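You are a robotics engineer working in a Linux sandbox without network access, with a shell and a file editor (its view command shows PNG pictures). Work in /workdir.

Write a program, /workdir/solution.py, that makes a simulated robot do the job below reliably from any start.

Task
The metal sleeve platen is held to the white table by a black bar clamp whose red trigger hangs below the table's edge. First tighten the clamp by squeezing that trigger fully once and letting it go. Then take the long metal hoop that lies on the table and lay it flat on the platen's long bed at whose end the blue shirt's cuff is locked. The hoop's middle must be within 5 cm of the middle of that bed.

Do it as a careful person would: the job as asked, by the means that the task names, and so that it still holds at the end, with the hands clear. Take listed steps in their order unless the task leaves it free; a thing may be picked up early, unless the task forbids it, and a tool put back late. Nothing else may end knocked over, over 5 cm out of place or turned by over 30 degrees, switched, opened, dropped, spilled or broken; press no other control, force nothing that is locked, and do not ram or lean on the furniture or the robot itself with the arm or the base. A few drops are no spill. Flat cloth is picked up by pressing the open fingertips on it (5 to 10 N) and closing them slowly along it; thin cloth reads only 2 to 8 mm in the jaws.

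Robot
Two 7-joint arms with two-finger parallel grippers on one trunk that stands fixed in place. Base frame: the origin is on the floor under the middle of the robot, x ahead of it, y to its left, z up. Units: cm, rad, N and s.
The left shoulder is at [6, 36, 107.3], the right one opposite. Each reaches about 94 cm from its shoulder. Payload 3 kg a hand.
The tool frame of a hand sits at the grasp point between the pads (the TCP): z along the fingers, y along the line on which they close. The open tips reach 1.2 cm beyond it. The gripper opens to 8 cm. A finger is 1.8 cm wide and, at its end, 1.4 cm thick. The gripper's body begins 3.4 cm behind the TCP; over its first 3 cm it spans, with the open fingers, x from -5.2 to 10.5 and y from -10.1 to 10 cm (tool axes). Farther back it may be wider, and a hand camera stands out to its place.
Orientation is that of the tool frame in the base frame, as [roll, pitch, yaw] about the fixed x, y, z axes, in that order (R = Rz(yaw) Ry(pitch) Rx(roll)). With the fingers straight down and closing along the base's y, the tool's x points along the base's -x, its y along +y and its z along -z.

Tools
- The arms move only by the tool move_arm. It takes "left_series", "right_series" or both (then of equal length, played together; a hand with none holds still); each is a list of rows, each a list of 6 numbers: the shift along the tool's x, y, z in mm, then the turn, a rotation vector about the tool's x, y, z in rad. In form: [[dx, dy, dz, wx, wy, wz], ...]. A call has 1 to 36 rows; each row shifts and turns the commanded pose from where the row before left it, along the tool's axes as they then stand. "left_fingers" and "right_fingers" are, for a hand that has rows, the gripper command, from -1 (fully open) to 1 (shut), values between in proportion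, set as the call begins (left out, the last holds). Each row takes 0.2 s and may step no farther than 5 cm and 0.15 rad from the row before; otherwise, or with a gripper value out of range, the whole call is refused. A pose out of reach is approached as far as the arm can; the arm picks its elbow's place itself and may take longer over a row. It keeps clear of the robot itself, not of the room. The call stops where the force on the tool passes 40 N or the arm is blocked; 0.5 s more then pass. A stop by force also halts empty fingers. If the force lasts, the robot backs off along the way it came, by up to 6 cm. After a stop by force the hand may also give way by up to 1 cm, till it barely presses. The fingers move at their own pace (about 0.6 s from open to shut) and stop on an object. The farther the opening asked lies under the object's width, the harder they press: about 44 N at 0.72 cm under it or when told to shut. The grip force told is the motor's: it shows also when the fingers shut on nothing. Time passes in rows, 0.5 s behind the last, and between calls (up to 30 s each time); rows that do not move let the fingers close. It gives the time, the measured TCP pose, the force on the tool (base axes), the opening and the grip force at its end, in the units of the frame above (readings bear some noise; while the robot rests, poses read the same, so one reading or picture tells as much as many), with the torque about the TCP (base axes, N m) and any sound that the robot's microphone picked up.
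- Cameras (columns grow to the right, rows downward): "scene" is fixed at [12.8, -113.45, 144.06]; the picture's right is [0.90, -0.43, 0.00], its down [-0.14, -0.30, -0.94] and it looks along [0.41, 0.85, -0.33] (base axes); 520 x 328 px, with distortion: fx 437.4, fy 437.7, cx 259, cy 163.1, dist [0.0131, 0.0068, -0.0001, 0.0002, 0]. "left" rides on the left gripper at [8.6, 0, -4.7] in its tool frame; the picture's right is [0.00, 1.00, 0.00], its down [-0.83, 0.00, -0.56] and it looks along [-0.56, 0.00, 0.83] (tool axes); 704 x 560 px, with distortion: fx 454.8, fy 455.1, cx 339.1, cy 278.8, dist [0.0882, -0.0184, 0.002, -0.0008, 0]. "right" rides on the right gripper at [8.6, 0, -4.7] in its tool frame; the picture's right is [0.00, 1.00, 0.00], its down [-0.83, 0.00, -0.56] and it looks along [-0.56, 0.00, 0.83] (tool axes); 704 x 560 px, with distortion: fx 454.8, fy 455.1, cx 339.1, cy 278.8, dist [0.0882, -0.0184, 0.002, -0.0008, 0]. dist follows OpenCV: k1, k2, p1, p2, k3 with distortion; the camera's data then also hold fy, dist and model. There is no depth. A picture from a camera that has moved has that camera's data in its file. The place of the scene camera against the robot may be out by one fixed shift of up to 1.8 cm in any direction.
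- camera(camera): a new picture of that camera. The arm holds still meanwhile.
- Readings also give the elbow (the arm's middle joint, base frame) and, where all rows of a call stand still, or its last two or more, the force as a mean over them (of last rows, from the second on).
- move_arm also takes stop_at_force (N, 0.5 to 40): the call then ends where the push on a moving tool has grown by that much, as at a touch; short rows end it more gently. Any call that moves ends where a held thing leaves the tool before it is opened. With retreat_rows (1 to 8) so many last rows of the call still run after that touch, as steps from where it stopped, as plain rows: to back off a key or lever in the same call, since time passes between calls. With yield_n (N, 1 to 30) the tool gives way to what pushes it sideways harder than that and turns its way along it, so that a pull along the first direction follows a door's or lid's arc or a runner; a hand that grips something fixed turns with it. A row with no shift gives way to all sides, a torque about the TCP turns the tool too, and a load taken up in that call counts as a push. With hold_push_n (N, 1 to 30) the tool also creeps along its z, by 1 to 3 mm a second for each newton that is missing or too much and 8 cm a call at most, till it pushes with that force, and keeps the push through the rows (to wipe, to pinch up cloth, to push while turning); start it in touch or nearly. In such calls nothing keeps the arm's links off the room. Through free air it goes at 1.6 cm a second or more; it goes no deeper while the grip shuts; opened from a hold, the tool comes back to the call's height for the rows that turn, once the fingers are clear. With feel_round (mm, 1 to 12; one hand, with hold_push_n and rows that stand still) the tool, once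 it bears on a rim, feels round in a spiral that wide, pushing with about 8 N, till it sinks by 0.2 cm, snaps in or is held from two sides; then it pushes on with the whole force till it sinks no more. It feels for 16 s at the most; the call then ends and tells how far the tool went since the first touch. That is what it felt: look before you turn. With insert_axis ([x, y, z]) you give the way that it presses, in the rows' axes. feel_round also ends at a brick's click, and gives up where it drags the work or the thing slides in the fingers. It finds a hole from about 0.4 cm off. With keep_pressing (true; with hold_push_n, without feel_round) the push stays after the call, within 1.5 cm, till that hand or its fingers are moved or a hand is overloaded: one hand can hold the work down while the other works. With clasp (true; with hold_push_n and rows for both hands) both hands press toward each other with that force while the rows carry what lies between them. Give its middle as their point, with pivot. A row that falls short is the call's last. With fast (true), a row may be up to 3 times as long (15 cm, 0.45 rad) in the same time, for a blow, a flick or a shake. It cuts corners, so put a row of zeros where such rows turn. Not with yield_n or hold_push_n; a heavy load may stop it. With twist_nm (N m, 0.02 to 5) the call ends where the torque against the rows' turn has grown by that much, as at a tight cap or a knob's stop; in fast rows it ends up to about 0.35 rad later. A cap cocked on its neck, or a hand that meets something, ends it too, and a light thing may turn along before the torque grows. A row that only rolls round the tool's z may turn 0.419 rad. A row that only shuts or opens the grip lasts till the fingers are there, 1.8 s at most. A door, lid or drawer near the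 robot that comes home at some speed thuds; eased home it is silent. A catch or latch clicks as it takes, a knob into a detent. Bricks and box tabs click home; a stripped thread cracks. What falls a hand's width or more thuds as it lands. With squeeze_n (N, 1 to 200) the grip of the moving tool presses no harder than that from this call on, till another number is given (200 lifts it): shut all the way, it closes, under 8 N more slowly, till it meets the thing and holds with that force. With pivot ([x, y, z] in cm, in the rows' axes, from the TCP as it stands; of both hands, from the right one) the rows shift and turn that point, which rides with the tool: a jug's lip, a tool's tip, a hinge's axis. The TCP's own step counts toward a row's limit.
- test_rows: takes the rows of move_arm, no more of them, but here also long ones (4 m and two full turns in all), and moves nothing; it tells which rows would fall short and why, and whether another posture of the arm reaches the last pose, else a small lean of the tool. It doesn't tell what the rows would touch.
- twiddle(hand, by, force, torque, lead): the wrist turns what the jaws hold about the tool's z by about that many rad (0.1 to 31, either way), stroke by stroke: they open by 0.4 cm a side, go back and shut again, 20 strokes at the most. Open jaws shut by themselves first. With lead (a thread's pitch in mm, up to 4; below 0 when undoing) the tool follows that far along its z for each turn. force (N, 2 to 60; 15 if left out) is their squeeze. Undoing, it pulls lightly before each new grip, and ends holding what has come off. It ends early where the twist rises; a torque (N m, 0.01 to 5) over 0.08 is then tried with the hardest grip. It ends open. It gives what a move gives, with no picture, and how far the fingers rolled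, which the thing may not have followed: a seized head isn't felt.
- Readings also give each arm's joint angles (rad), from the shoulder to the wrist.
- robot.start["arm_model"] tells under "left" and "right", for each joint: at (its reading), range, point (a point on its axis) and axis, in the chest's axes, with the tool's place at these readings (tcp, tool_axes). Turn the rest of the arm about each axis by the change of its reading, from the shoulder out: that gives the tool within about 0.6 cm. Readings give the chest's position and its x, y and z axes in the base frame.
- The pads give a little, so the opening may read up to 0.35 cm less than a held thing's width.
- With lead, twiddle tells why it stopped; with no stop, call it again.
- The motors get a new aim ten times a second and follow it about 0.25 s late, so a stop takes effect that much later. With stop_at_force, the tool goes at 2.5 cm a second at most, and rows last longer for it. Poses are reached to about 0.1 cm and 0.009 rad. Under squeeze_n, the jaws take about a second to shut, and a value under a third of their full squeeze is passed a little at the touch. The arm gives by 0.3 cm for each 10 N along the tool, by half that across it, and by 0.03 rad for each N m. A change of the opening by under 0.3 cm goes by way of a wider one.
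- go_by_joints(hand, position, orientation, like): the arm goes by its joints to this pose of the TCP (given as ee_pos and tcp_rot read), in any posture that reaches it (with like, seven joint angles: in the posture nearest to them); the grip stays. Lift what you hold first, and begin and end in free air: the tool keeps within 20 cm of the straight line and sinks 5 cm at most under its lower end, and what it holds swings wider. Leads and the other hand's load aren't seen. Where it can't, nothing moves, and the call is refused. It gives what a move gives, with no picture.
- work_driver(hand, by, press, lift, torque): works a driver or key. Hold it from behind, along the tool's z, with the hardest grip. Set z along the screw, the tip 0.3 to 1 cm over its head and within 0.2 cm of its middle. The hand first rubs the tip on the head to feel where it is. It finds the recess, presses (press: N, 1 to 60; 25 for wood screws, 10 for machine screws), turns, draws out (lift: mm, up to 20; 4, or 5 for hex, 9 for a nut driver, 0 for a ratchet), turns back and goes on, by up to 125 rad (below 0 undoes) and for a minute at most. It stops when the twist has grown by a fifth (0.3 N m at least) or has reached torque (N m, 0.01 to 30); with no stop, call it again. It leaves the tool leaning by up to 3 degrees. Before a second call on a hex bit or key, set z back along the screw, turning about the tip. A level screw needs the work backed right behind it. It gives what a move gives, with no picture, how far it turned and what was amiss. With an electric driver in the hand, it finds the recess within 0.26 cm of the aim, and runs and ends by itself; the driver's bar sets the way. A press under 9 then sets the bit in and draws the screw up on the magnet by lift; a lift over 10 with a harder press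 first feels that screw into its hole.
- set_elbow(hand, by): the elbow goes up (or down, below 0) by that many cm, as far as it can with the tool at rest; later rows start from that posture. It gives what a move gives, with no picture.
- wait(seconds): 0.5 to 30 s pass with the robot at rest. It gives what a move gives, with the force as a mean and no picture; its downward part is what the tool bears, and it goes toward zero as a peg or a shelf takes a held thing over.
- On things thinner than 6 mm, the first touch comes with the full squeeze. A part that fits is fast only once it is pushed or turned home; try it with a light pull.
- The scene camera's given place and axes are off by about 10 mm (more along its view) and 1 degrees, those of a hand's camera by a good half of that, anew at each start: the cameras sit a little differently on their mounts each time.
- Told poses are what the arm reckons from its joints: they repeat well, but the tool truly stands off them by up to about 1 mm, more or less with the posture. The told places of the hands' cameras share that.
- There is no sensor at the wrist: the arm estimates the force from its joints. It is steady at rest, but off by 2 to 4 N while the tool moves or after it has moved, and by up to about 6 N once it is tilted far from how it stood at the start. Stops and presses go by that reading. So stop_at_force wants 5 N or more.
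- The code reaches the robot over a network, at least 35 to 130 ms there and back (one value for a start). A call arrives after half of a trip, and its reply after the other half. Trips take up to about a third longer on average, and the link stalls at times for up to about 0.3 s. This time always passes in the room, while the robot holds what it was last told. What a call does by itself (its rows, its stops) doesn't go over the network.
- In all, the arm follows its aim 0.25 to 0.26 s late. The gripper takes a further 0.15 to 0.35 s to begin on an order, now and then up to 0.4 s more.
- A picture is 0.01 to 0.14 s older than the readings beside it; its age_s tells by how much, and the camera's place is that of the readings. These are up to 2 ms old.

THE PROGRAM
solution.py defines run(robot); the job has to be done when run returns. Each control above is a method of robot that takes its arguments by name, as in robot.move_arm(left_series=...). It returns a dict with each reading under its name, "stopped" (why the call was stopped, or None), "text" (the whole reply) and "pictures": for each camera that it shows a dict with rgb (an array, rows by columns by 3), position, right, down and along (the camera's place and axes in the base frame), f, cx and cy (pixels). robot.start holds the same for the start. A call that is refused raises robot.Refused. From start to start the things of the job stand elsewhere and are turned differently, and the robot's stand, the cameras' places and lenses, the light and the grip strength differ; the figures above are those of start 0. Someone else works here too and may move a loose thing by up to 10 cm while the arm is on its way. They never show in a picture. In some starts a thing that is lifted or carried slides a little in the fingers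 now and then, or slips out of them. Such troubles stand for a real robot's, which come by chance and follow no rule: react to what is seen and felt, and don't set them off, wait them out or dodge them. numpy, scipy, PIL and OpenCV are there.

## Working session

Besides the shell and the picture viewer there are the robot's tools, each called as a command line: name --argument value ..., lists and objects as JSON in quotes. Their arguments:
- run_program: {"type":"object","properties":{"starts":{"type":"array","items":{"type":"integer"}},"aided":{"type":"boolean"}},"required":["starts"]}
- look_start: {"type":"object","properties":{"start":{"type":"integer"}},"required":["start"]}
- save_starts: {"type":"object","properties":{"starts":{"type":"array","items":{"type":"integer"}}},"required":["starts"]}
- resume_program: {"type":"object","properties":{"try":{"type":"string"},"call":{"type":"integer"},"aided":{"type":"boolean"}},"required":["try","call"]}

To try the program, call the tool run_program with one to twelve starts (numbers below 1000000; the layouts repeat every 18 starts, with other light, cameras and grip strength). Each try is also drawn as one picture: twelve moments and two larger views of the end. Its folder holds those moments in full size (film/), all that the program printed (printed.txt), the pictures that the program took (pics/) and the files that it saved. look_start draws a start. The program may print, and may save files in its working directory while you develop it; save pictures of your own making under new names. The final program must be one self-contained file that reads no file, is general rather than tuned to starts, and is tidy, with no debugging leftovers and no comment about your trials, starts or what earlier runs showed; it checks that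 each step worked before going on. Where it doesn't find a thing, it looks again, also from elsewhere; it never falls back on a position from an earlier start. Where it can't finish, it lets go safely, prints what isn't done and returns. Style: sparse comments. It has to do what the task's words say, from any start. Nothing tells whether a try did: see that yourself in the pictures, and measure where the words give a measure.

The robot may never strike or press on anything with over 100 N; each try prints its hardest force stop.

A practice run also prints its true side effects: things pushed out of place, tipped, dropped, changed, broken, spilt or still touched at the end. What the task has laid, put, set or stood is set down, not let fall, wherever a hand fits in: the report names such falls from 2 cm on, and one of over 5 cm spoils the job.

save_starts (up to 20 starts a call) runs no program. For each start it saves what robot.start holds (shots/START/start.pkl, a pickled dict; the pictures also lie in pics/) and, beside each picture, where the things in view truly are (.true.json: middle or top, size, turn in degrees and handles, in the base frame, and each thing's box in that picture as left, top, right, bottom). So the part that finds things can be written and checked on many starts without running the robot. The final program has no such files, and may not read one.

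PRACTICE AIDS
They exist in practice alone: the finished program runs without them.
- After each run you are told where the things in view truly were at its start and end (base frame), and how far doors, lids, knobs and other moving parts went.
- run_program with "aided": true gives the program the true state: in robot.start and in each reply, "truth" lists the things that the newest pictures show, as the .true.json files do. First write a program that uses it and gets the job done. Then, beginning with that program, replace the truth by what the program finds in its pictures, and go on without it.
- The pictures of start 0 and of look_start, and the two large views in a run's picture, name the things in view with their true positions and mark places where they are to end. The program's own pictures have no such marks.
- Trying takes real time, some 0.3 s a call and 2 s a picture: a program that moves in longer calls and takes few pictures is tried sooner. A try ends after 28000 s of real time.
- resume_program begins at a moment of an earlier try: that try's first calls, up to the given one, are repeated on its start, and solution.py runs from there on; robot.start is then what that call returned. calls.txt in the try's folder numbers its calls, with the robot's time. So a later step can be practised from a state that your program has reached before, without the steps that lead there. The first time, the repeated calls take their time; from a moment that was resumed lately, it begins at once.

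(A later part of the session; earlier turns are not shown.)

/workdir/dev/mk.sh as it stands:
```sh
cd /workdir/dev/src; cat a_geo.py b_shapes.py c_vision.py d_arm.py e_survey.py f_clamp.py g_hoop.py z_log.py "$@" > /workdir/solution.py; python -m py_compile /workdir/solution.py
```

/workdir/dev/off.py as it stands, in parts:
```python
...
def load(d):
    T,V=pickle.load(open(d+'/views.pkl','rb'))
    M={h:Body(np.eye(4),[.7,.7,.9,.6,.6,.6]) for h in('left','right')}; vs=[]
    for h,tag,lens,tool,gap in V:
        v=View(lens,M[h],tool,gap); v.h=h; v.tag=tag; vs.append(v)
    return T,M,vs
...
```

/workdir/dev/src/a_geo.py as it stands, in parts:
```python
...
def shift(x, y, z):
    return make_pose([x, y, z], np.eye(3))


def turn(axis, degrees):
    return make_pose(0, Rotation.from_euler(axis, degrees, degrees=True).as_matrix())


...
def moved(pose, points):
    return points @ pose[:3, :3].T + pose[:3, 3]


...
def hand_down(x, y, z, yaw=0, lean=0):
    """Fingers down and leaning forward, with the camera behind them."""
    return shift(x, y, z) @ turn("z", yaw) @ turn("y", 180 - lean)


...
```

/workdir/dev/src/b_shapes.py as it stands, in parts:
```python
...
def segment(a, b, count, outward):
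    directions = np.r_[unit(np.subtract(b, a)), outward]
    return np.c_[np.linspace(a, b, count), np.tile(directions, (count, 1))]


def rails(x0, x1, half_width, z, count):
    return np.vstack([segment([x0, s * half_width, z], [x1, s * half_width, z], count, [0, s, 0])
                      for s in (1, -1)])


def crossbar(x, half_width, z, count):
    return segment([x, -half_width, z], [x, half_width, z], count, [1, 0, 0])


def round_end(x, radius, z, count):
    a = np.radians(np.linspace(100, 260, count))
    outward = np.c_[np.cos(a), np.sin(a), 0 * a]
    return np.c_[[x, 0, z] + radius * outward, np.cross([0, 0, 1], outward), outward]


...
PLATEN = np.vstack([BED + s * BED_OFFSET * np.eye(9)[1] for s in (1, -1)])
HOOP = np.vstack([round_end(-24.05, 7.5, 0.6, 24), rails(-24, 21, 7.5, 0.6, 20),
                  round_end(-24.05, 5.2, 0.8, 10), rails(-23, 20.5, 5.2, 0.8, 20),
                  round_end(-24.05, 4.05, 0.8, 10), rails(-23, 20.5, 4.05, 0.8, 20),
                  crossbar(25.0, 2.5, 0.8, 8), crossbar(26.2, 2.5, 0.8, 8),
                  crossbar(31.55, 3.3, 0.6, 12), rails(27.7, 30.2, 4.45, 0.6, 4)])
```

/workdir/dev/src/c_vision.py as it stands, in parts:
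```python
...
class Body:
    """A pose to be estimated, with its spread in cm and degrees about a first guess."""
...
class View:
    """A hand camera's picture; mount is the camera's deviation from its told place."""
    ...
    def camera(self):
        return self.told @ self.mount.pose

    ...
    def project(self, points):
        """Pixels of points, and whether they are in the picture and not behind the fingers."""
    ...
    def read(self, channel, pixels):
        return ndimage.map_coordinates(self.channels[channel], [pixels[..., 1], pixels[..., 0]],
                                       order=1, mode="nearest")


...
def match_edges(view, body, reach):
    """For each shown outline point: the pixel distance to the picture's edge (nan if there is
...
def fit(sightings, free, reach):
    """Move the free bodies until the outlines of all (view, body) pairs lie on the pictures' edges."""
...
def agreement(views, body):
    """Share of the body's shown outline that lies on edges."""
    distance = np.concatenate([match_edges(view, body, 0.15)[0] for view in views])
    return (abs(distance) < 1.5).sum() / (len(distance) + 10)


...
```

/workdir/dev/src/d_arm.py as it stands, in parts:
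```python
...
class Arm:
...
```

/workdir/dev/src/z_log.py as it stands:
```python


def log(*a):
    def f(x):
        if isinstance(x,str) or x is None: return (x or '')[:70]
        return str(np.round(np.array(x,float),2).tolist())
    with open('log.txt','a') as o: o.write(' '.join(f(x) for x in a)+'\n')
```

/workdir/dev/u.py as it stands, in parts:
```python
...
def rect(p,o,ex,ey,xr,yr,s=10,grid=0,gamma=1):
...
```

```bash
cd /workdir; tail -n 100 runs/017_*/log.txt
```

```text
==> runs/017_start2/log.txt <==
platen 0.62 [70.2, 24.0, 96.0]
fit [0.83, 0.69, 0.65] [69.29, 24.17, 96.75, 0.0, -0.0, 0.0]
blue [0.45, 0.0] [69.31, 4.17, 96.74]
clamp 0.52 [48.31, 24.65, 71.73]
refine [48.27, 24.69, 70.8, 0.0, -0.0, 0.02] 0.72
refine [48.29, 24.63, 70.85, 0.0, -0.0, 0.01] 0.78
  sq 6.0 4.3 1.62 [3.9, -4.5, -10.6] 6.04  
  sq 12.0 9.94 2.37 [2.7, -4.9, -14.3] 6.12  
  sq 17.0 14.44 2.79 [3.5, -5.1, -16.7] 6.12  
  sq 21.0 17.83 3.28 [4.4, -6.5, -20.6] 6.16 click 
  sq 24.0 20.47 3.62 [-0.4, -6.5, -21.3] 6.16  
  sq 26.0 22.21 3.89 [-0.8, -1.9, -24.2] 6.16  
  sq 28.0 24.23 4.0 [-1.3, -0.7, -27.9] 6.16  
  sq 29.0 24.85 4.13 [-0.8, -0.4, -26.9] 6.16  
  sq 30.0 25.31 4.38 [-1.9, 0.1, -23.7] 6.16  
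  sq 31.0 25.8 4.56 [-5.0, 0.9, -23.0] 6.16  
  sq 32.0 25.96 5.12 [-5.8, 0.6, -24.4] 6.16  
  sq 33.0 26.01 5.82 [-6.2, 0.5, -25.7] 6.16  
back 0.74
locate [0.74]
hoop 0.74 [93.49, -28.11, 90.03] -148.79 1.16
close 0.76 [0.0, 0.17, 0.03, 0.01, -0.0, -0.0] -2.75
touch [91.16, -29.54, 91.46] [-2.73, -0.02, 1.43] [0.7, -0.2, 0.8]
spread 5.59 [1.1, -1.2, -0.3]
in hand 0.58 [0.02, -0.01, -0.09, -0.09, -0.35, -0.0] 5.59 [1.7, 0.3, -8.1]
in hand 0.74 [-1.08, 0.06, -0.07, -0.34, -0.66, -0.08] 5.59 [1.1, -1.2, -7.3]
down [65.66, 4.16, 99.74] -179.97 [-0.7, -2.3, 3.9] 5.59  
let go [65.69, 4.13, 99.74] [0.7, -2.2, 6.1] click 
locate [0.2, 0.65, 0.37, 0.36, 0.39, 0.38]
hoop 0.65 [68.38, 4.19, 97.28] 178.69 1.44

==> runs/017_start5/log.txt <==
platen 0.57 [79.2, 30.0, 96.0]
fit [0.88, 0.68, 0.65] [79.28, 29.2, 96.71, 0.0, -0.0, 0.0]
blue [0.47, 0.0] [79.29, 9.2, 96.71]
clamp 0.66 [58.3, 29.77, 70.84]
refine [58.21, 29.6, 70.84, -0.0, 0.0, 0.0] 0.84
refine [58.22, 29.57, 70.84, -0.0, -0.0, -0.0] 0.83
  sq 6.0 4.04 1.67 [6.1, -1.1, -9.6] 6.1  
  sq 12.0 9.63 2.29 [5.7, -3.3, -15.0] 6.15  
  sq 17.0 13.84 3.06 [8.3, -4.2, -19.2] 6.16  
  sq 21.0 17.4 3.31 [4.9, -3.6, -19.5] 6.17 click 
  sq 24.0 20.32 3.81 [5.1, -4.5, -25.3] 6.2  
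  sq 26.0 22.29 3.88 [1.3, -2.8, -25.9] 6.21  
  sq 28.0 23.74 4.23 [-2.4, -0.9, -24.7] 6.23  
  sq 29.0 24.47 4.26 [-1.6, -1.2, -24.4] 6.23  
  sq 30.0 24.96 4.33 [-3.0, -1.4, -24.5] 6.23  
  sq 31.0 25.7 4.47 [-2.6, -1.3, -22.0] 6.24  
  sq 32.0 26.14 4.67 [-1.4, 1.3, -23.1] 6.25  
  sq 33.0 26.29 5.07 [-5.1, 1.0, -22.1] 6.27  
  sq 34.0 26.5 5.87 [-5.8, 0.2, -26.8] 6.29  
back 0.74
locate [0.87]
hoop 0.87 [86.38, -24.26, 89.94] -152.64 0.05
close 0.74 [-0.0, 0.05, 0.07, 0.01, -0.0, 0.0] -2.75
touch [84.0, -25.52, 91.38] [-2.7, -0.03, 1.44] [-1.3, -0.7, 0.3]
spread 5.51 [0.1, -1.2, -0.2]
in hand 0.68 [-0.8, 0.01, 0.07, -0.19, -0.15, -0.0] 5.51 [0.1, 1.2, -8.4]
in hand 0.75 [0.27, 0.01, -0.19, 0.07, -0.25, -0.14] 5.51 [1.0, -0.7, -7.8]
down [76.13, 9.24, 99.65] 179.91 [2.1, -1.1, 2.8] 5.5  
let go [76.08, 9.26, 99.63] [-0.4, -1.1, 4.6] click 
locate [0.22, 0.8, 0.29, 0.3, 0.38, 0.4]
hoop 0.8 [79.05, 9.1, 97.61] 179.48 1.7
```

```bash
cd /workdir/dev/src; cat > y_rec.py <<'E'


import pickle
_run=run; REC=[]; _view=Arm.view
def view(self, reply=None):
    reply = reply or self.robot.camera(camera=self.hand)
    v=_view(self,reply); t=reply.get('truth') or []
    if isinstance(t,dict): t=t.get('things',t)
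    import sys; f=sys._getframe(1); names=[]
    while f: names.append(f.f_code.co_name); f=f.f_back
    tag=[n for n in names if n in('find_hoop','take_hoop','hoop_in_hand')]
    if tag: REC.append((self.hand,tag[0],v.lens,v.tool,v.gap,v.mount.pose,{a['name']:a for a in t}))
    return v
Arm.view=view
def run(robot):
    try: _run(robot)
    finally: pickle.dump(REC,open('rec.pkl','wb'))
E
sh ../mk.sh y_rec.py
```

```text
(no output)
```

run_program --starts '[2,18,24,29,34,43]' --aided true

```text
start 2: the program ran to its end; ended at 115 s after 70 calls; force stops 0; side effects: none; picture: runs/018_start2/film.png
truly, at the start (base frame, cm): clamp trigger middle [43.7, 24.6, 69.1], turned to -0.0 degrees (shut 0.0, open 24.0); sleeve hoop middle [94.0, -28.0, 90.6], turned -149.0 degrees; first sleeve bed top [69.3, 4.2, 96.8], turned 0.0 degrees; bar clamp middle [57.2, 24.6, 79.1], turned 0.0 degrees; sleeve platen middle [72.3, 24.1, 94.1], turned 0.0 degrees; clamp release button middle [49.3, 22.4, 80.6], slid to -0.0 (shut 0.0, open 0.6); clamp jaw middle [50.9, 24.6, 77.4], slid to 0.05 (shut 0.0, open -10.5)
truly, at the end (base frame, cm): clamp trigger middle [43.7, 24.6, 69.1], turned to -0.0 degrees (shut 0.0, open 24.0); sleeve hoop middle [69.3, 3.9, 98.2], turned 180.0 degrees; first sleeve bed top [69.3, 4.2, 96.8], turned 0.0 degrees; bar clamp middle [57.2, 24.6, 79.1], turned 0.0 degrees; sleeve platen middle [72.3, 24.1, 94.1], turned 0.0 degrees
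truly, parts that move: clamp trigger turns from 0 (shut) to 24 (open) degrees: -0 at the start, -0 to 24 on the way, -0 at the end; clamp release button slides from 0 (shut) to 6 (open) mm: -0 at the start, -0 to -0 on the way, -0 at the end; clamp jaw slides from 0 (shut) to -105 (open) mm: 0.5 at the start, 0.5 to 0.7 on the way, 0.7 at the end; first cuff lock turns from 0 (shut) to 100 (open) degrees: 0.7 at the start, 0.7 to 0.7 on the way, 0.7 at the end
The hoop lies 0.6 cm from the bed's middle, tilted by 1.4 degrees.

start 18: the program ran to its end; ended at 112 s after 72 calls; force stops 0; side effects: none; picture: runs/018_start18/film.png
truly, at the start (base frame, cm): clamp trigger middle [53.7, 29.6, 69.1], turned to -0.0 degrees (shut 0.0, open 24.0); sleeve hoop middle [92.1, -23.4, 90.6], turned 28.0 degrees; first sleeve bed top [79.3, 9.2, 96.8], turned 0.0 degrees; bar clamp middle [67.2, 29.6, 79.1], turned 0.0 degrees; sleeve platen middle [82.3, 29.1, 94.1], turned 0.0 degrees
truly, at the end (base frame, cm): clamp trigger middle [53.7, 29.6, 69.1], turned to -0.0 degrees (shut 0.0, open 24.0); sleeve hoop middle [79.6, 9.0, 97.8], turned 0.0 degrees; first sleeve bed top [79.3, 9.2, 96.8], turned 0.0 degrees; bar clamp middle [67.2, 29.6, 79.1], turned 0.0 degrees; sleeve platen middle [82.3, 29.1, 94.1], turned 0.0 degrees
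truly, parts that move: clamp trigger turns from 0 (shut) to 24 (open) degrees: -0 at the start, -0 to 24 on the way, -0 at the end; clamp release button slides from 0 (shut) to 6 (open) mm: -0 at the start, -0 to -0 on the way, -0 at the end; clamp jaw slides from 0 (shut) to -105 (open) mm: 0.5 at the start, 0.5 to 0.7 on the way, 0.7 at the end; first cuff lock turns from 0 (shut) to 100 (open) degrees: 0.7 at the start, 0.7 to 0.8 on the way, 0.8 at the end
The hoop lies 0.3 cm from the bed's middle, tilted by 0.8 degrees.

start 24: the program ran to its end; ended at 113 s after 71 calls; force stops 0; side effects: none; picture: runs/018_start24/film.png
truly, at the start (base frame, cm): clamp trigger middle [53.7, 19.6, 69.1], turned to -0.0 degrees (shut 0.0, open 24.0); sleeve hoop middle [93.4, -31.7, 90.6], turned 14.0 degrees; first sleeve bed top [79.3, -0.8, 96.8], turned 0.0 degrees; bar clamp middle [67.2, 19.6, 79.1], turned 0.0 degrees; sleeve platen middle [82.3, 19.1, 94.1], turned 0.0 degrees; clamp release button middle [59.3, 17.4, 80.6], slid to -0.0 (shut 0.0, open 0.6); clamp jaw middle [60.9, 19.6, 77.4], slid to 0.05 (shut 0.0, open -10.5)
truly, at the end (base frame, cm): clamp trigger middle [53.7, 19.6, 69.1], turned to -0.0 degrees (shut 0.0, open 24.0); sleeve hoop middle [79.6, -1.1, 97.8], turned 0.0 degrees; first sleeve bed top [79.3, -0.8, 96.8], turned 0.0 degrees; bar clamp middle [67.2, 19.6, 79.1], turned 0.0 degrees; sleeve platen middle [82.3, 19.1, 94.1], turned 0.0 degrees
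truly, parts that move: clamp trigger turns from 0 (shut) to 24 (open) degrees: -0 at the start, -0 to 24 on the way, -0 at the end; clamp release button slides from 0 (shut) to 6 (open) mm: -0 at the start, -0 to -0 on the way, -0 at the end; clamp jaw slides from 0 (shut) to -105 (open) mm: 0.5 at the start, 0.5 to 0.7 on the way, 0.7 at the end; first cuff lock turns from 0 (shut) to 100 (open) degrees: 0.7 at the start, 0.7 to 0.7 on the way, 0.7 at the end
The hoop lies 0.4 cm from the bed's middle, tilted by 0.9 degrees.

start 29: the program ran to its end; ended at 149 s after 89 calls; force stops 0; side effects: none; picture: runs/018_start29/film.png
truly, at the start (base frame, cm): clamp trigger middle [53.7, 19.6, 69.1], turned to -0.0 degrees (shut 0.0, open 24.0); sleeve hoop middle [90.8, -41.1, 90.6], turned 28.0 degrees; first sleeve bed top [79.3, -0.8, 96.8], turned 0.0 degrees; bar clamp middle [67.2, 19.6, 79.1], turned 0.0 degrees; sleeve platen middle [82.3, 19.1, 94.1], turned 0.0 degrees; clamp release button middle [59.3, 17.4, 80.6], slid to -0.0 (shut 0.0, open 0.6); clamp jaw middle [60.9, 19.6, 77.4], slid to 0.05 (shut 0.0, open -10.5)
truly, at the end (base frame, cm): clamp trigger middle [53.7, 19.6, 69.1], turned to -0.0 degrees (shut 0.0, open 24.0); sleeve hoop middle [79.6, -1.1, 97.9], turned 0.0 degrees; first sleeve bed top [79.3, -0.8, 96.8], turned 0.0 degrees; bar clamp middle [67.2, 19.6, 79.1], turned 0.0 degrees; sleeve platen middle [82.3, 19.1, 94.1], turned 0.0 degrees
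truly, parts that move: clamp trigger turns from 0 (shut) to 24 (open) degrees: -0 at the start, -0 to 24 on the way, -0 at the end; clamp release button slides from 0 (shut) to 6 (open) mm: -0 at the start, -0 to -0 on the way, -0 at the end; clamp jaw slides from 0 (shut) to -105 (open) mm: 0.5 at the start, 0.5 to 0.7 on the way, 0.7 at the end; first cuff lock turns from 0 (shut) to 100 (open) degrees: 0.7 at the start, 0.7 to 0.7 on the way, 0.7 at the end
The hoop lies 0.4 cm from the bed's middle, tilted by 1.0 degrees.

start 34: the program ran to its end; ended at 109 s after 71 calls; force stops 1, the hardest at 40 N; side effects: none; picture: runs/018_start34/film.png
truly, at the start (base frame, cm): clamp trigger middle [48.7, 24.6, 69.1], turned to -0.0 degrees (shut 0.0, open 24.0); sleeve hoop middle [92.0, -29.0, 90.6], turned -177.0 degrees; first sleeve bed top [74.3, 4.2, 96.8], turned 0.0 degrees; bar clamp middle [62.2, 24.6, 79.1], turned 0.0 degrees; sleeve platen middle [77.3, 24.1, 94.1], turned 0.0 degrees
truly, at the end (base frame, cm): clamp trigger middle [48.7, 24.6, 69.1], turned to -0.0 degrees (shut 0.0, open 24.0); sleeve hoop middle [73.5, 3.9, 98.3], turned 180.0 degrees; first sleeve bed top [74.3, 4.2, 96.8], turned 0.0 degrees; bar clamp middle [62.2, 24.6, 79.1], turned 0.0 degrees; sleeve platen middle [77.3, 24.1, 94.1], turned 0.0 degrees
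truly, parts that move: clamp trigger turns from 0 (shut) to 24 (open) degrees: -0 at the start, -0 to 24 on the way, -0 at the end; clamp release button slides from 0 (shut) to 6 (open) mm: -0 at the start, -0 to -0 on the way, -0 at the end; clamp jaw slides from 0 (shut) to -105 (open) mm: 0.5 at the start, 0.5 to 0.7 on the way, 0.7 at the end; first cuff lock turns from 0 (shut) to 100 (open) degrees: 0.7 at the start, 0.7 to 0.7 on the way, 0.7 at the end
The hoop lies 0.3 cm from the bed's middle, tilted by 1.0 degrees.

start 43: the program ran to its end; ended at 113 s after 71 calls; force stops 0; side effects: none; picture: runs/018_start43/film.png
truly, at the start (base frame, cm): clamp trigger middle [43.7, 24.6, 69.1], turned to -0.0 degrees (shut 0.0, open 24.0); sleeve hoop middle [81.0, -34.3, 90.6], turned -149.0 degrees; first sleeve bed top [69.3, 4.2, 96.8], turned 0.0 degrees; bar clamp middle [57.2, 24.6, 79.1], turned 0.0 degrees; sleeve platen middle [72.3, 24.1, 94.1], turned 0.0 degrees; clamp release button middle [49.3, 22.4, 80.6], slid to -0.0 (shut 0.0, open 0.6)
truly, at the end (base frame, cm): clamp trigger middle [43.7, 24.6, 69.1], turned to -0.0 degrees (shut 0.0, open 24.0); sleeve hoop middle [68.8, 3.9, 98.3], turned 180.0 degrees; first sleeve bed top [69.3, 4.2, 96.8], turned 0.0 degrees; bar clamp middle [57.2, 24.6, 79.1], turned 0.0 degrees; sleeve platen middle [72.3, 24.1, 94.1], turned 0.0 degrees
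truly, parts that move: clamp trigger turns from 0 (shut) to 24 (open) degrees: -0 at the start, -0 to 24 on the way, -0 at the end; clamp release button slides from 0 (shut) to 6 (open) mm: -0 at the start, -0 to -0 on the way, -0 at the end; clamp jaw slides from 0 (shut) to -105 (open) mm: 0.5 at the start, 0.5 to 0.7 on the way, 0.7 at the end; first cuff lock turns from 0 (shut) to 100 (open) degrees: 0.7 at the start, 0.7 to 0.7 on the way, 0.7 at the end
The hoop lies 1.1 cm from the bed's middle, tilted by 1.3 degrees.
```

```bash
cd /workdir; for f in runs/018_*/log.txt; do echo $f; grep '^fit' $f; grep ' sq' $f | tail -1;  sed -n '/^back/,$p' $f; done
```

```text
runs/018_start18/log.txt
fit [0.87, 0.69, 0.67] [79.35, 29.1, 96.81, 0.0, -0.0, -0.0]
  sq 34.0 27.13 5.72 [-2.7, -1.4, -27.4] 6.41  
back 0.74
locate [0.86]
hoop 0.86 [92.12, -23.49, 89.92] 27.92 0.21
close 0.69 [0.07, -0.01, 0.11, 0.0, 0.0, -0.01] -2.75
touch [89.71, -24.84, 91.49] [-2.76, -0.07, 1.57] [2.5, 0.6, -0.4]
spread 5.43 [1.0, 2.7, 0.5]
in hand 0.79 [0.12, -0.01, 0.07, 0.14, 0.31, 0.0] 5.43 [2.2, -0.9, -9.2]
in hand 0.8 [-0.26, 0.01, -0.18, -0.07, 0.44, -0.04] 5.43 [0.9, 1.9, -8.0]
down [76.83, 9.1, 99.77] -179.91 [2.8, 2.2, 1.9] 5.4  
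let go [76.77, 9.09, 99.77] [0.6, -1.4, 6.5] click 
locate [0.2, 0.89, 0.45, 0.4, 0.52, 0.28]
hoop 0.89 [79.64, 8.97, 97.19] -0.3 0.79
runs/018_start2/log.txt
fit [0.83, 0.7, 0.66] [69.28, 24.18, 96.73, 0.0, -0.0, 0.0]
  sq 32.0 26.05 5.28 [-5.1, -2.7, -23.6] 6.16  
back 0.74
locate [0.66, 0.21, 0.2, 0.23, 0.33, 0.39]
hoop 0.66 [93.6, -28.11, 89.83] -148.87 0.68
close 0.68 [-0.0, 0.11, 0.16, -0.0, -0.0, 0.0] -2.75
touch [91.24, -29.55, 91.46] [-2.77, -0.02, 1.63] [1.1, -0.2, 0.0]
spread 5.59 [2.3, -1.8, -0.2]
in hand 0.52 [-3.16, 0.0, 0.05, 0.04, 0.37, 0.0] 5.59 [1.6, 0.3, -8.2]
in hand 0.75 [2.72, -0.04, 0.26, 0.02, -1.53, 0.06] 5.59 [1.6, 0.7, -8.5]
down [66.18, 4.03, 99.7] -179.62 [3.0, -0.9, 2.3] 5.59  
let go [66.11, 4.04, 99.73] [0.6, -1.5, 4.4] click 
locate [0.19, 0.75, 0.4, 0.37, 0.39, 0.36]
hoop 0.75 [68.82, 3.89, 97.76] 179.75 1.44
runs/018_start24/log.txt
fit [0.89, 0.74, 0.69] [79.25, 19.13, 96.72, -0.0, -0.0, 0.0]
  sq 33.0 26.65 5.39 [-6.8, -0.9, -25.1] 6.32  
back 0.63
locate [0.88]
hoop 0.88 [93.31, -31.65, 90.09] 14.75 0.13
close 0.85 [-0.04, -0.04, -0.04, -0.02, 0.0, -0.0] -1.5
touch [91.84, -32.01, 91.45] [-1.51, 0.02, 1.36] [2.0, 0.5, 1.4]
spread 5.41 [2.6, -2.4, 1.3]
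in hand 0.75 [0.13, -0.02, 0.07, 0.11, 0.23, -0.0] 5.41 [0.4, 0.1, -6.2]
in hand 0.76 [-0.15, 0.01, -0.2, -0.16, 0.3, -0.03] 5.41 [1.8, -1.3, -6.4]
down [78.01, -0.8, 99.73] 179.91 [2.0, -1.3, 1.2] 5.41  stopped in row 6 (right hand): the force on the tool changed by as muc
let go [78.0, -0.81, 99.74] [2.4, -0.9, 0.5] click 
locate [0.23, 0.86, 0.45, 0.38, 0.52, 0.29]
hoop 0.86 [79.56, -1.05, 97.23] -0.24 0.9
runs/018_start29/log.txt
fit [0.37, 0.32, 0.31] [79.65, 18.82, 95.32, 0.0, 0.0, -0.01]
fit [0.87, 0.69, 0.65] [79.39, 19.2, 96.73, -0.0, -0.0, 0.0]
  sq 33.0 26.57 5.62 [-6.8, -0.5, -25.6] 6.29  
back 0.5
locate [0.86]
hoop 0.86 [91.03, -41.13, 90.13] 27.98 0.22
close 0.77 [-0.12, 0.06, -0.11, -0.01, -0.0, -0.0] 0.0
touch [91.01, -41.2, 91.44] [-0.05, -0.06, 1.31] [-1.2, 0.4, 1.5]
spread 5.43 [1.6, 3.3, -0.3]
in hand 0.8 [0.18, -0.01, 0.11, 0.06, -0.15, 0.0] 5.43 [0.8, 0.4, -8.9]
in hand 0.78 [-0.19, 0.08, -0.26, 0.1, 0.61, 0.03] 5.43 [0.7, -0.4, -8.0]
down [79.52, -0.81, 99.74] -179.62 [2.3, -0.1, 3.2] 5.43  
let go [79.44, -0.79, 99.73] [-0.9, -0.9, 3.1] click 
locate [0.2, 0.86, 0.45, 0.4, 0.41, 0.39]
hoop 0.86 [79.75, -1.03, 97.36] 0.08 0.98
runs/018_start34/log.txt
fit [0.89, 0.74, 0.7] [74.3, 24.19, 96.81, 0.0, -0.0, 0.0]
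  sq 33.0 26.36 5.48 [-7.8, -2.2, -24.4] 6.27  
back 0.74
locate [0.82]
hoop 0.82 [91.97, -29.02, 90.19] -177.25 0.21
close 0.77 [0.0, -0.05, -0.16, 0.01, 0.0, 0.0] -0.25
touch [91.71, -28.92, 91.46] [-0.26, 0.11, 1.27] [-0.2, 1.4, 1.3]
spread 5.5 [0.5, -0.2, 0.6]
in hand 0.7 [-1.02, 0.02, 0.16, 0.08, 0.36, -0.01] 5.5 [1.1, 1.3, -7.3]
in hand 0.79 [0.21, 0.0, -0.35, 0.16, -0.31, -0.12] 5.5 [-1.0, 0.6, -7.3]
down [73.27, 4.18, 99.74] -179.79 [-1.7, 0.5, 5.0] 5.5  
let go [73.32, 4.21, 99.76] [-1.6, 1.0, 1.7] click stopped in row 1 (right hand): the force on the tool passed its limit 
locate [0.24, 0.66, 0.45, 0.39, 0.44, 0.39]
hoop 0.66 [74.08, 4.05, 97.51] 179.25 1.04
runs/018_start43/log.txt
fit [0.83, 0.53, 0.48] [69.33, 24.09, 96.74, 0.0, -0.0, -0.0]
  sq 33.0 26.5 5.48 [-4.8, -4.6, -25.6] 6.23  
back 0.71
locate [0.75]
hoop 0.75 [80.77, -34.41, 89.95] -149.1 0.92
close 0.83 [0.0, 0.05, 0.21, 0.01, 0.0, -0.0] 0.0
touch [80.81, -34.32, 91.52] [0.08, 0.06, 1.57] [-0.8, -0.4, 3.5]
spread 5.5 [0.1, -1.8, 2.0]
in hand 0.69 [-0.52, 0.0, 0.03, -0.05, -0.13, -0.0] 5.5 [0.7, 0.5, -6.8]
in hand 0.76 [-0.14, 0.06, -0.08, -0.28, 0.23, -0.06] 5.5 [0.9, -0.9, -7.3]
down [68.72, 4.01, 99.8] 179.97 [-0.8, -1.2, 0.8] 5.5  stopped in row 6 (right hand): the force on the tool changed by as muc
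let go [68.72, 4.03, 99.81] [-1.7, 1.6, 2.3] click 
locate [0.2, 0.72, 0.4, 0.38, 0.42, 0.4]
hoop 0.72 [68.23, 3.85, 97.72] 179.53 1.31
```

```bash
cd /workdir/dev; cat > ov.py <<'E'
from off import *
def loadrec(d):
    o=[]
    for h,tag,lens,tool,gap,m,T in pickle.load(open(d+'/rec.pkl','rb')):
        v=View(lens,Body(m,[1]*6),tool,gap); v.h=h; v.tag=tag; v.T=T; o.append(v)
    return o
def crop(v,pose,outline,centre,half=45,z=5):
    c=v.project(moved(pose,np.array([centre])))[0][0].round().astype(int)
    im=np.pad(v.lens['rgb'][:,:,::-1],((300,300),(300,300),(0,0)))[c[1]-half+300:c[1]+half+300,c[0]-half+300:c[0]+half+300]
    im=cv2.resize(im,None,fx=z,fy=z,interpolation=cv2.INTER_CUBIC)
    for p in v.project(moved(pose,outline[:,:3]))[0]: cv2.circle(im,tuple(int(x) for x in (p-c+half+.5)*z),1,(0,0,255),-1)
    return im
def tpose(v):
    h=v.T['sleeve hoop']; return shift(*h['centre'][:2],90)@turn('z',h['yaw'])
if __name__=='__main__':
    rows=[]
    for s in(2,34,24):
        V=loadrec(f'../runs/018_start{s}'); H=tpose(V[0])
        rows.append(np.hstack([crop(v,H,HOOP,c,hf,z) for v,hf,z in((V[0],64,3),(V[1],48,4)) for c in([27,0,0],[-27,0,0])]))
    cv2.imwrite('o.png',np.vstack(rows))
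E
python ov.py; head -3 ../runs/018_start29/log.txt; tail -12 ../runs/018_start34/calls.txt
```

```text
platen 0.51 [79.8, 19.2, 94.0]
fit [0.37, 0.32, 0.31] [79.65, 18.82, 95.32, 0.0, 0.0, -0.01]
platen 0.55 [79.2, 18.6, 96.0]
60 93.4 s move_arm
61 95.5 s move_arm
62 95.6 s camera
63 99.3 s move_arm
64 99.4 s camera
65 100.8 s move_arm
66 102.5 s move_arm
67 104.4 s move_arm
68 106.7 s move_arm
69 109.1 s move_arm
70 109.1 s camera
71 109.2 s camera
```

View /workdir/dev/o.png

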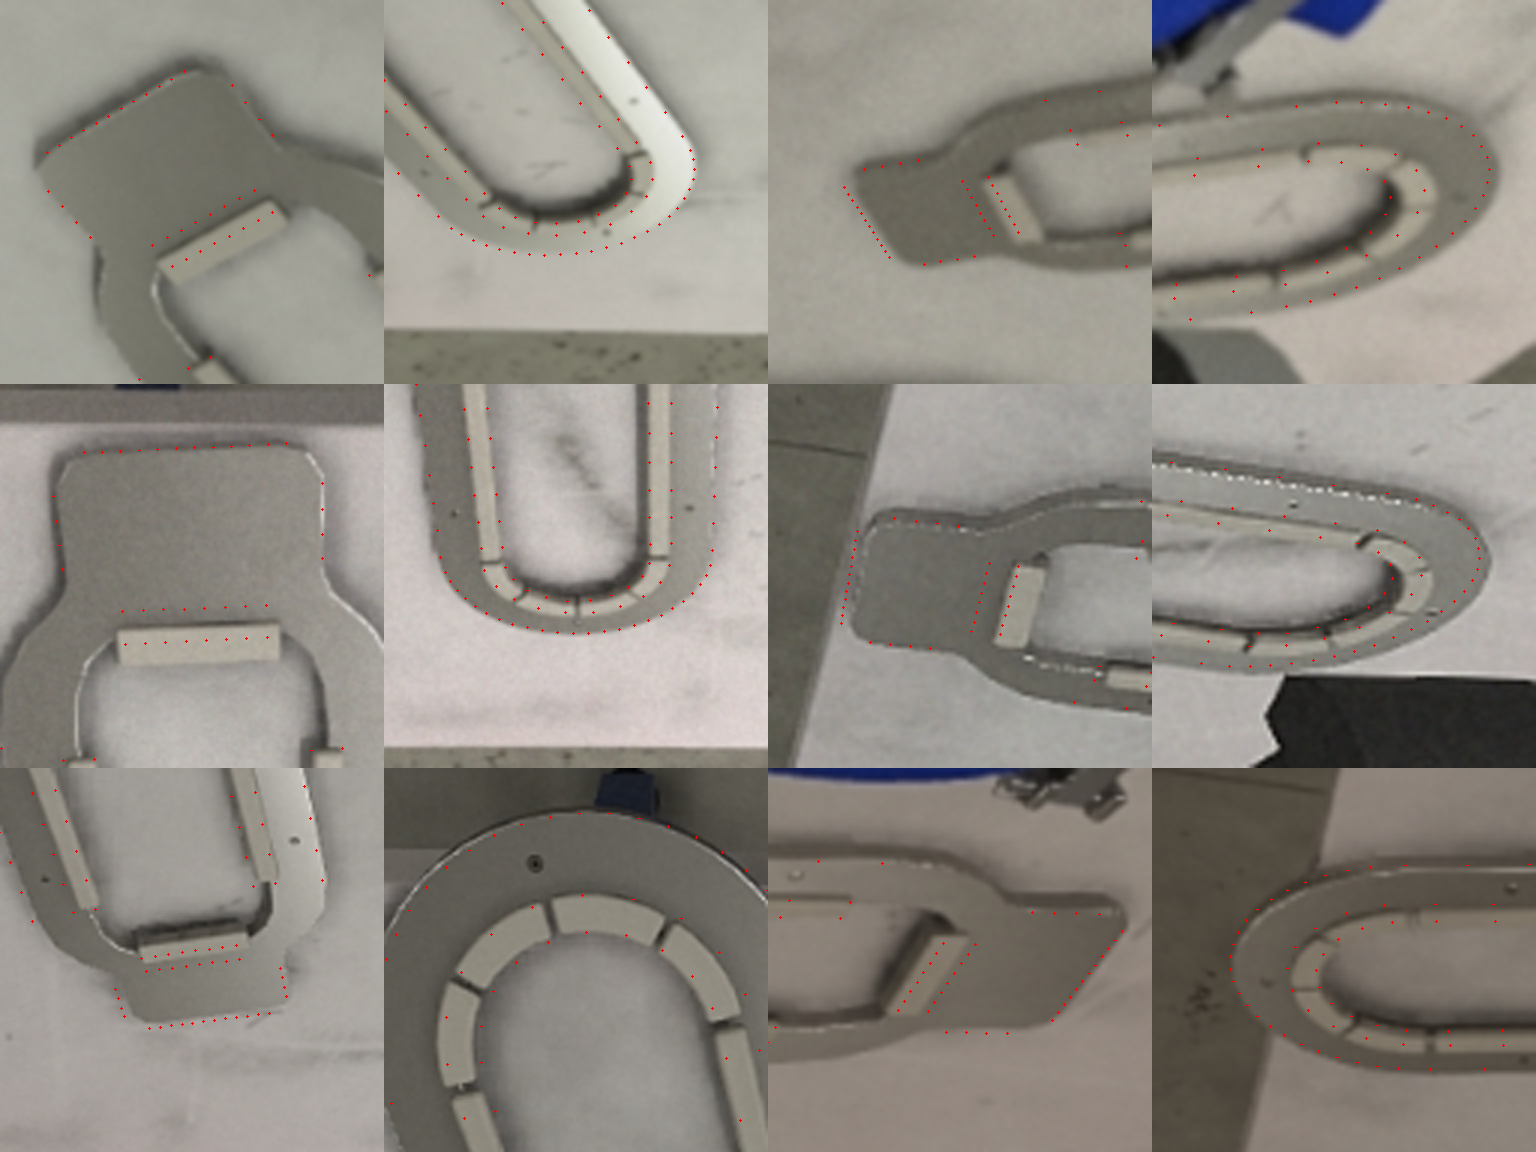

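```bash
cd /workdir/dev; cat > hs.py <<'E'
from ov import *
G=dict(ro=round_end(-24.05,7.5,.6,24),o=rails(-24,21,7.5,.6,20),rso=round_end(-24.05,5.25,1.05,10),so=rails(-23,19.5,5.2,1.05,20),rsi=round_end(-24.05,4.1,1.05,10),si=rails(-23,19.5,4.05,1.05,20),e0=crossbar(24.2,2.5,1.05,8),e1=crossbar(25.5,2.5,1.05,8),te=crossbar(31.5,3.3,.6,12),ts=rails(27.7,30.2,4.45,.6,4))
D={k:np.zeros(2) for k in G}
def out(k): a=G[k].copy(); a[:,:3]+=D[k][0]*a[:,6:]; a[:,2]+=D[k][1]; return a
S=[loadrec(d)[:3] for d in sorted(glob.glob('../runs/018_*'))]
for it,reach in enumerate([.4,.3,.3,.25,.2,.2]):
    O=np.vstack([out(k) for k in G]); acc={k:[] for k in G}
    for V in S:
        b=Body(tpose(V[0]),[.05,.05,.03,.02,.02,.3],O); fit([(v,b) for v in V],[b],.3)
        if it==5: print(err(b.pose,tpose(V[0])),[round(agreement([v],b),2) for v in V])
        for k in G:
            for v in V:
                a=out(k); d,J,_=match_edges(v,Body(b.pose,[1]*6,a),reach); sh=v.project(moved(b.pose,a[:,:3]))[1]
                if len(d): acc[k].append(np.c_[d,(J[:,:3]*a[sh,6:]).sum(1),J[:,2]])
    for k in G:
        a=np.vstack(acc[k]); n=len(a); a=a[np.isfinite(a[:,0])]; w=1/(a[:,0]**2+1); J=a[:,1:]
        D[k]+=np.linalg.solve(J.T@(J*w[:,None])+30*np.eye(2),J.T@(w*a[:,0]))
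        if it==5: print(k,D[k],n,len(a),np.median(abs(a[:,0])).round(2))
import u
V=S[4]; v=V[0]; p=dict(v.lens); p['position']=v.camera[:3,3]; p['right'],p['down'],p['along']=v.camera[:3,:3].T; H=tpose(v)
cv2.imwrite('o.png',u.rect(p,H[:3,3]+[0,0,.6],H[:3,0],H[:3,1],(16,34),(-9,9),36,1))
E
python hs.py
```

```text
[ 0.03 -0.07 -0.08 -0.   -0.01 -0.13] [np.float64(0.9), np.float64(0.93), np.float64(0.56)]
[-0.05  0.01 -0.04 -0.    0.    0.17] [np.float64(0.88), np.float64(0.71), np.float64(0.85)]
[-0.02 -0.01 -0.06 -0.01  0.01  0.61] [np.float64(0.9), np.float64(0.92), np.float64(0.86)]
[ 0.18 -0.11  0.05 -0.   -0.01 -0.01] [np.float64(0.93), np.float64(0.81), np.float64(0.68)]
[-0.04  0.02  0.01  0.    0.   -0.23] [np.float64(0.9), np.float64(0.77), np.float64(0.81)]
[ 0.1   0.05 -0.02 -0.    0.01 -0.27] [np.float64(0.88), np.float64(0.82), np.float64(0.72)]
ro [0.01 0.01] 271 255 0.48
o [0.02 0.06] 608 606 0.41
rso [-0.06 -0.07] 114 106 0.49
so [-0.06 -0.03] 616 607 0.4
rsi [-0.03 -0.25] 118 113 0.52
si [-0.05 -0.2 ] 618 611 0.63
e0 [ 0.09 -0.15] 92 91 0.5
e1 [ 0.14 -0.08] 93 88 0.5
te [0.05 0.09] 143 132 0.69
ts [-0.03  0.09] 92 92 0.23
```

View /workdir/dev/o.png

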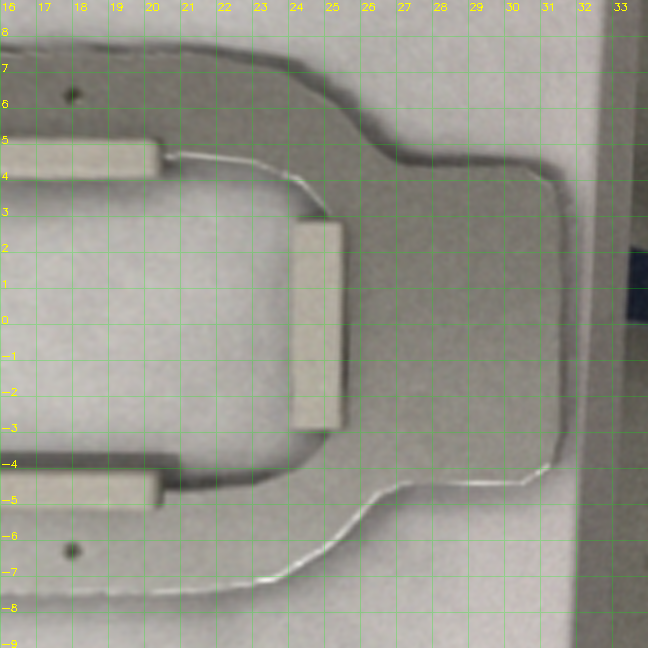

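```bash
cd /workdir/dev/src; python - <<'E'
s=open('b_shapes.py').read()
i=s.index('HOOP = np.vstack')
s=s[:i]+'''HOOP = np.vstack([round_end(-24.05, 7.5, 0.63, 24), rails(-24, 21, 7.5, 0.63, 20),
                  round_end(-24.05, 5.17, 1.0, 10), rails(-23, 19.5, 5.17, 1.0, 20),
                  round_end(-24.05, 4.03, 0.83, 10), rails(-23, 19.5, 4.03, 0.83, 20),
                  crossbar(24.3, 2.5, 0.9, 8), crossbar(25.6, 2.5, 1.0, 8),
                  crossbar(31.55, 3.3, 0.68, 12), rails(27.7, 30.2, 4.43, 0.68, 4),
                  *(segment([24.8, s * 6.3, 0.63], [26.1, s * 5.0, 0.63], 4, [0.71, s * 0.71, 0]) for s in (1, -1))])


'''
open('b_shapes.py','w').write(s)
E
cat > t1.py <<'E'

def run(robot):
    a=Arm(robot,'right') if 'arm_model' in robot.start else None
    def sh(r):
        t=[x for x in r['truth'] if x['name']=='sleeve hoop']
        print(r['t'],r['right_ee_pos'],r['right_force'],r['right_wrist_torque'],r['right_finger_gap'],r.get('heard'),r['stopped'],[(x['centre'],x['yaw'],x['foot_top_z']) for x in t])
    sh(robot.start); Z=[[0]*6]
    sh(robot.move_arm(right_series=Z*6,right_fingers=.625))
    sh(robot.move_arm(right_series=Z*6,right_fingers=.625))
E
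sh ../mk.sh t1.py
```

```text
(no output)
```

resume_program --try "018_start34" --call 66 --aided true

```text
start 34: the program ran to its end; ended at 106 s after 2 calls; force stops 1, the hardest at 40 N; side effects: platen is still touched; picture: runs/019_start34/film.png
truly, at the start (base frame, cm): clamp trigger middle [48.7, 24.6, 69.1], turned to -0.0 degrees (shut 0.0, open 24.0); sleeve hoop middle [92.0, -29.0, 90.6], turned -177.0 degrees; first sleeve bed top [74.3, 4.2, 96.8], turned 0.0 degrees; bar clamp middle [62.2, 24.6, 79.1], turned 0.0 degrees; sleeve platen middle [77.3, 24.1, 94.1], turned 0.0 degrees
truly, at the end (base frame, cm): clamp trigger middle [48.7, 24.6, 69.1], turned to -0.0 degrees (shut 0.0, open 24.0); sleeve hoop middle [73.5, 3.9, 98.3], turned 180.0 degrees; first sleeve bed top [74.3, 4.2, 96.8], turned 0.0 degrees; sleeve platen middle [77.3, 24.1, 94.1], turned 0.0 degrees; bar clamp middle [62.2, 24.6, 79.1], turned 0.0 degrees; first cuff lock middle [104.1, 4.8, 95.9], turned to 0.7 degrees (shut 0.0, open 100.0); clamp release button middle [54.3, 22.4, 80.6], slid to -0.0 (shut 0.0, open 0.6); clamp jaw middle [55.9, 24.6, 77.4], slid to 0.07 (shut 0.0, open -10.5)
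truly, parts that move: clamp trigger turns from 0 (shut) to 24 (open) degrees: -0 at the start, -0 to 24 on the way, -0 at the end; clamp release button slides from 0 (shut) to 6 (open) mm: -0 at the start, -0 to -0 on the way, -0 at the end; clamp jaw slides from 0 (shut) to -105 (open) mm: 0.5 at the start, 0.5 to 0.7 on the way, 0.7 at the end; first cuff lock turns from 0 (shut) to 100 (open) degrees: 0.7 at the start, 0.7 to 0.7 on the way, 0.7 at the end
102.5 [73.28, 4.18, 99.73] [-1.7, 0.5, 5.0] [0.07, 0.19, 0.19] 5.5 None None [([73.5, 4.2, 98.7], -180.0, [97.9, 99.5])]
104.4 [73.33, 4.21, 99.75] [-1.6, 1.0, 1.7] [0.01, -0.11, 0.13] 1.5 click stopped in row 1 (right hand): the force on the tool passed its limit at 40 N (the readings are from after the stop); the commanded pose is now the measured one [([73.5, 3.9, 98.3], 180.0, [96.9, 99.6])]
106.1 [73.33, 4.19, 99.75] [-1.0, 0.9, 1.1] [0.0, -0.08, 0.21] 1.5 None None [([73.5, 3.9, 98.3], 180.0, [96.9, 99.6])]
```

```bash
cd /workdir/dev/src; cat > t1.py <<'E'

def run(robot):
    def sh(r):
        t=[x for x in r['truth'] if x['name']=='sleeve hoop']
        print(r['right_ee_pos'],r['right_force'],r['right_wrist_torque'],r['right_finger_gap'],r.get('heard') or '',(r['stopped'] or '')[50:82],[(x['centre'],x['yaw'],x['foot_top_z']) for x in t])
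    Z=[[0]*6]
    def mv(dx,dy,dz):
        d=10*hand_down(0,0,0,0,18)[:3,:3].T@[dx,dy,dz]; sh(robot.move_arm(right_series=[[*d.tolist(),0,0,0]]+Z))
    mv(0,0,.4); mv(0,-.25,0); mv(0,0,-.4); mv(0,0,-.2); mv(0,0,-.2); mv(0,0,-.2); mv(0,0,.6)
    sh(robot.move_arm(right_series=Z*6,right_fingers=.625))
    sh(robot.move_arm(right_series=Z*3,right_fingers=-1))
    mv(0,0,.2)
    for i in range(4): mv(0,.15,0)
    mv(0,-.6,0)
    for i in range(3): mv(0,-.15,0)
    mv(0,.45,0)
    for i in range(3): mv(0,0,.3)
E
sh ../mk.sh t1.py
```

```text
(no output)
```

resume_program --try "018_start34" --call 66 --aided true

```text
start 34: the program ran to its end; ended at 130 s after 22 calls; force stops 0; side effects: hoop is still touched; picture: runs/020_start34/film.png
truly, at the start (base frame, cm): clamp trigger middle [48.7, 24.6, 69.1], turned to -0.0 degrees (shut 0.0, open 24.0); sleeve hoop middle [92.0, -29.0, 90.6], turned -177.0 degrees; first sleeve bed top [74.3, 4.2, 96.8], turned 0.0 degrees; bar clamp middle [62.2, 24.6, 79.1], turned 0.0 degrees; sleeve platen middle [77.3, 24.1, 94.1], turned 0.0 degrees
truly, at the end (base frame, cm): clamp trigger middle [48.7, 24.6, 69.1], turned to -0.0 degrees (shut 0.0, open 24.0); sleeve hoop middle [73.5, 3.9, 98.8], turned 180.0 degrees; first sleeve bed top [74.3, 4.2, 96.8], turned 0.0 degrees; sleeve platen middle [77.3, 24.1, 94.1], turned 0.0 degrees; bar clamp middle [62.2, 24.6, 79.1], turned 0.0 degrees; first cuff lock middle [104.1, 4.8, 95.9], turned to 0.7 degrees (shut 0.0, open 100.0); clamp release button middle [54.3, 22.4, 80.6], slid to -0.0 (shut 0.0, open 0.6); clamp jaw middle [55.9, 24.6, 77.4], slid to 0.07 (shut 0.0, open -10.5)
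truly, parts that move: clamp trigger turns from 0 (shut) to 24 (open) degrees: -0 at the start, -0 to -0 on the way, -0 at the end; first cuff lock turns from 0 (shut) to 100 (open) degrees: 0.7 at the start, 0.7 to 0.7 on the way, 0.7 at the end; clamp release button slides from 0 (shut) to 6 (open) mm: -0 at the start, -0 to -0 on the way, -0 at the end; clamp jaw slides from 0 (shut) to -105 (open) mm: 0.7 at the start, 0.7 to 0.7 on the way, 0.7 at the end
[73.27, 4.18, 99.73] [-0.6, 1.2, 2.0] [0.12, 0.09, 0.16] 5.5   [([73.5, 4.2, 98.7], -180.0, [97.9, 99.5])]
[73.23, 4.08, 99.73] [0.2, 3.8, 1.2] [0.05, 0.01, 0.14] 5.5 click  [([73.5, 4.1, 98.7], -180.0, [97.9, 99.5])]
[73.22, 4.07, 99.73] [-1.3, 4.2, 5.2] [0.02, 0.14, 0.17] 5.5   [([73.5, 4.1, 98.7], -180.0, [97.9, 99.5])]
[73.22, 4.07, 99.73] [-2.1, 3.8, 7.9] [-0.04, 0.16, 0.14] 5.5   [([73.5, 4.1, 98.7], -180.0, [97.9, 99.5])]
[73.22, 4.07, 99.73] [-2.7, 3.4, 10.6] [-0.01, 0.2, 0.14] 5.5   [([73.5, 4.1, 98.7], -180.0, [97.9, 99.5])]
[73.22, 4.07, 99.73] [-3.3, 3.0, 13.1] [-0.07, 0.21, 0.05] 5.5   [([73.5, 4.1, 98.7], -180.0, [97.9, 99.5])]
[73.22, 4.07, 99.73] [-2.5, 4.0, 5.9] [-0.02, 0.12, 0.08] 5.5   [([73.5, 4.1, 98.7], -180.0, [97.9, 99.5])]
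[73.25, 3.95, 99.74] [-1.6, 0.8, 7.7] [0.08, -0.25, 0.1] 1.54   [([73.5, 3.9, 98.3], 180.0, [96.9, 99.7])]
[73.28, 3.9, 99.75] [-2.0, -0.6, 2.1] [0.02, -0.14, 0.04] 5.54   [([73.5, 3.9, 98.3], 180.0, [96.9, 99.6])]
[73.28, 3.89, 99.75] [-0.6, 1.0, 4.2] [-0.02, -0.02, 0.06] 5.54   [([73.5, 3.9, 98.3], 180.0, [96.9, 99.6])]
[73.28, 3.91, 99.75] [-3.5, -3.3, 6.3] [-0.09, 0.03, 0.21] 5.54   [([73.5, 3.9, 98.3], 180.0, [96.9, 99.6])]
[73.29, 3.95, 99.75] [-4.4, -5.2, 6.7] [-0.06, -0.01, 0.19] 5.52   [([73.5, 4.0, 98.3], 180.0, [96.9, 99.6])]
[73.27, 3.97, 99.74] [-3.3, -7.4, 6.9] [-0.07, -0.05, 0.22] 5.52   [([73.5, 4.0, 98.3], 180.0, [96.9, 99.6])]
[73.28, 3.99, 99.74] [-4.7, -9.5, 7.2] [0.02, -0.07, 0.24] 5.52   [([73.5, 4.0, 98.3], 180.0, [96.9, 99.6])]
[73.27, 3.94, 99.74] [-1.0, 0.0, 6.4] [-0.08, -0.14, 0.01] 5.54   [([73.5, 4.0, 98.3], 180.0, [96.9, 99.6])]
[73.27, 3.86, 99.74] [1.0, 3.5, 6.0] [-0.04, -0.15, -0.11] 5.54   [([73.5, 3.9, 98.3], 180.0, [96.9, 99.6])]
[73.26, 3.84, 99.74] [1.9, 4.9, 6.0] [0.01, -0.12, -0.05] 5.54   [([73.5, 3.9, 98.3], 180.0, [96.9, 99.6])]
[73.23, 3.76, 99.73] [0.2, 6.7, 6.3] [0.0, -0.22, 0.05] 5.54   [([73.4, 3.8, 98.3], -180.0, [96.9, 99.7])]
[73.23, 3.78, 99.73] [-1.5, -0.9, 6.5] [0.06, -0.17, 0.16] 5.54   [([73.4, 3.8, 98.3], -180.0, [96.9, 99.7])]
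[73.23, 3.79, 99.73] [-1.4, -1.1, 1.5] [0.1, -0.29, 0.21] 5.54   [([73.4, 3.8, 98.3], -180.0, [96.9, 99.7])]
[73.24, 3.89, 99.87] [-0.5, 0.9, -5.4] [0.06, -0.24, -0.02] 5.54   [([73.5, 3.9, 98.4], 180.0, [97.2, 99.6])]
[73.3, 3.89, 100.25] [-0.7, 0.8, -6.3] [0.04, -0.06, -0.11] 5.57   [([73.5, 3.9, 98.8], 180.0, [97.5, 100.0])]
```

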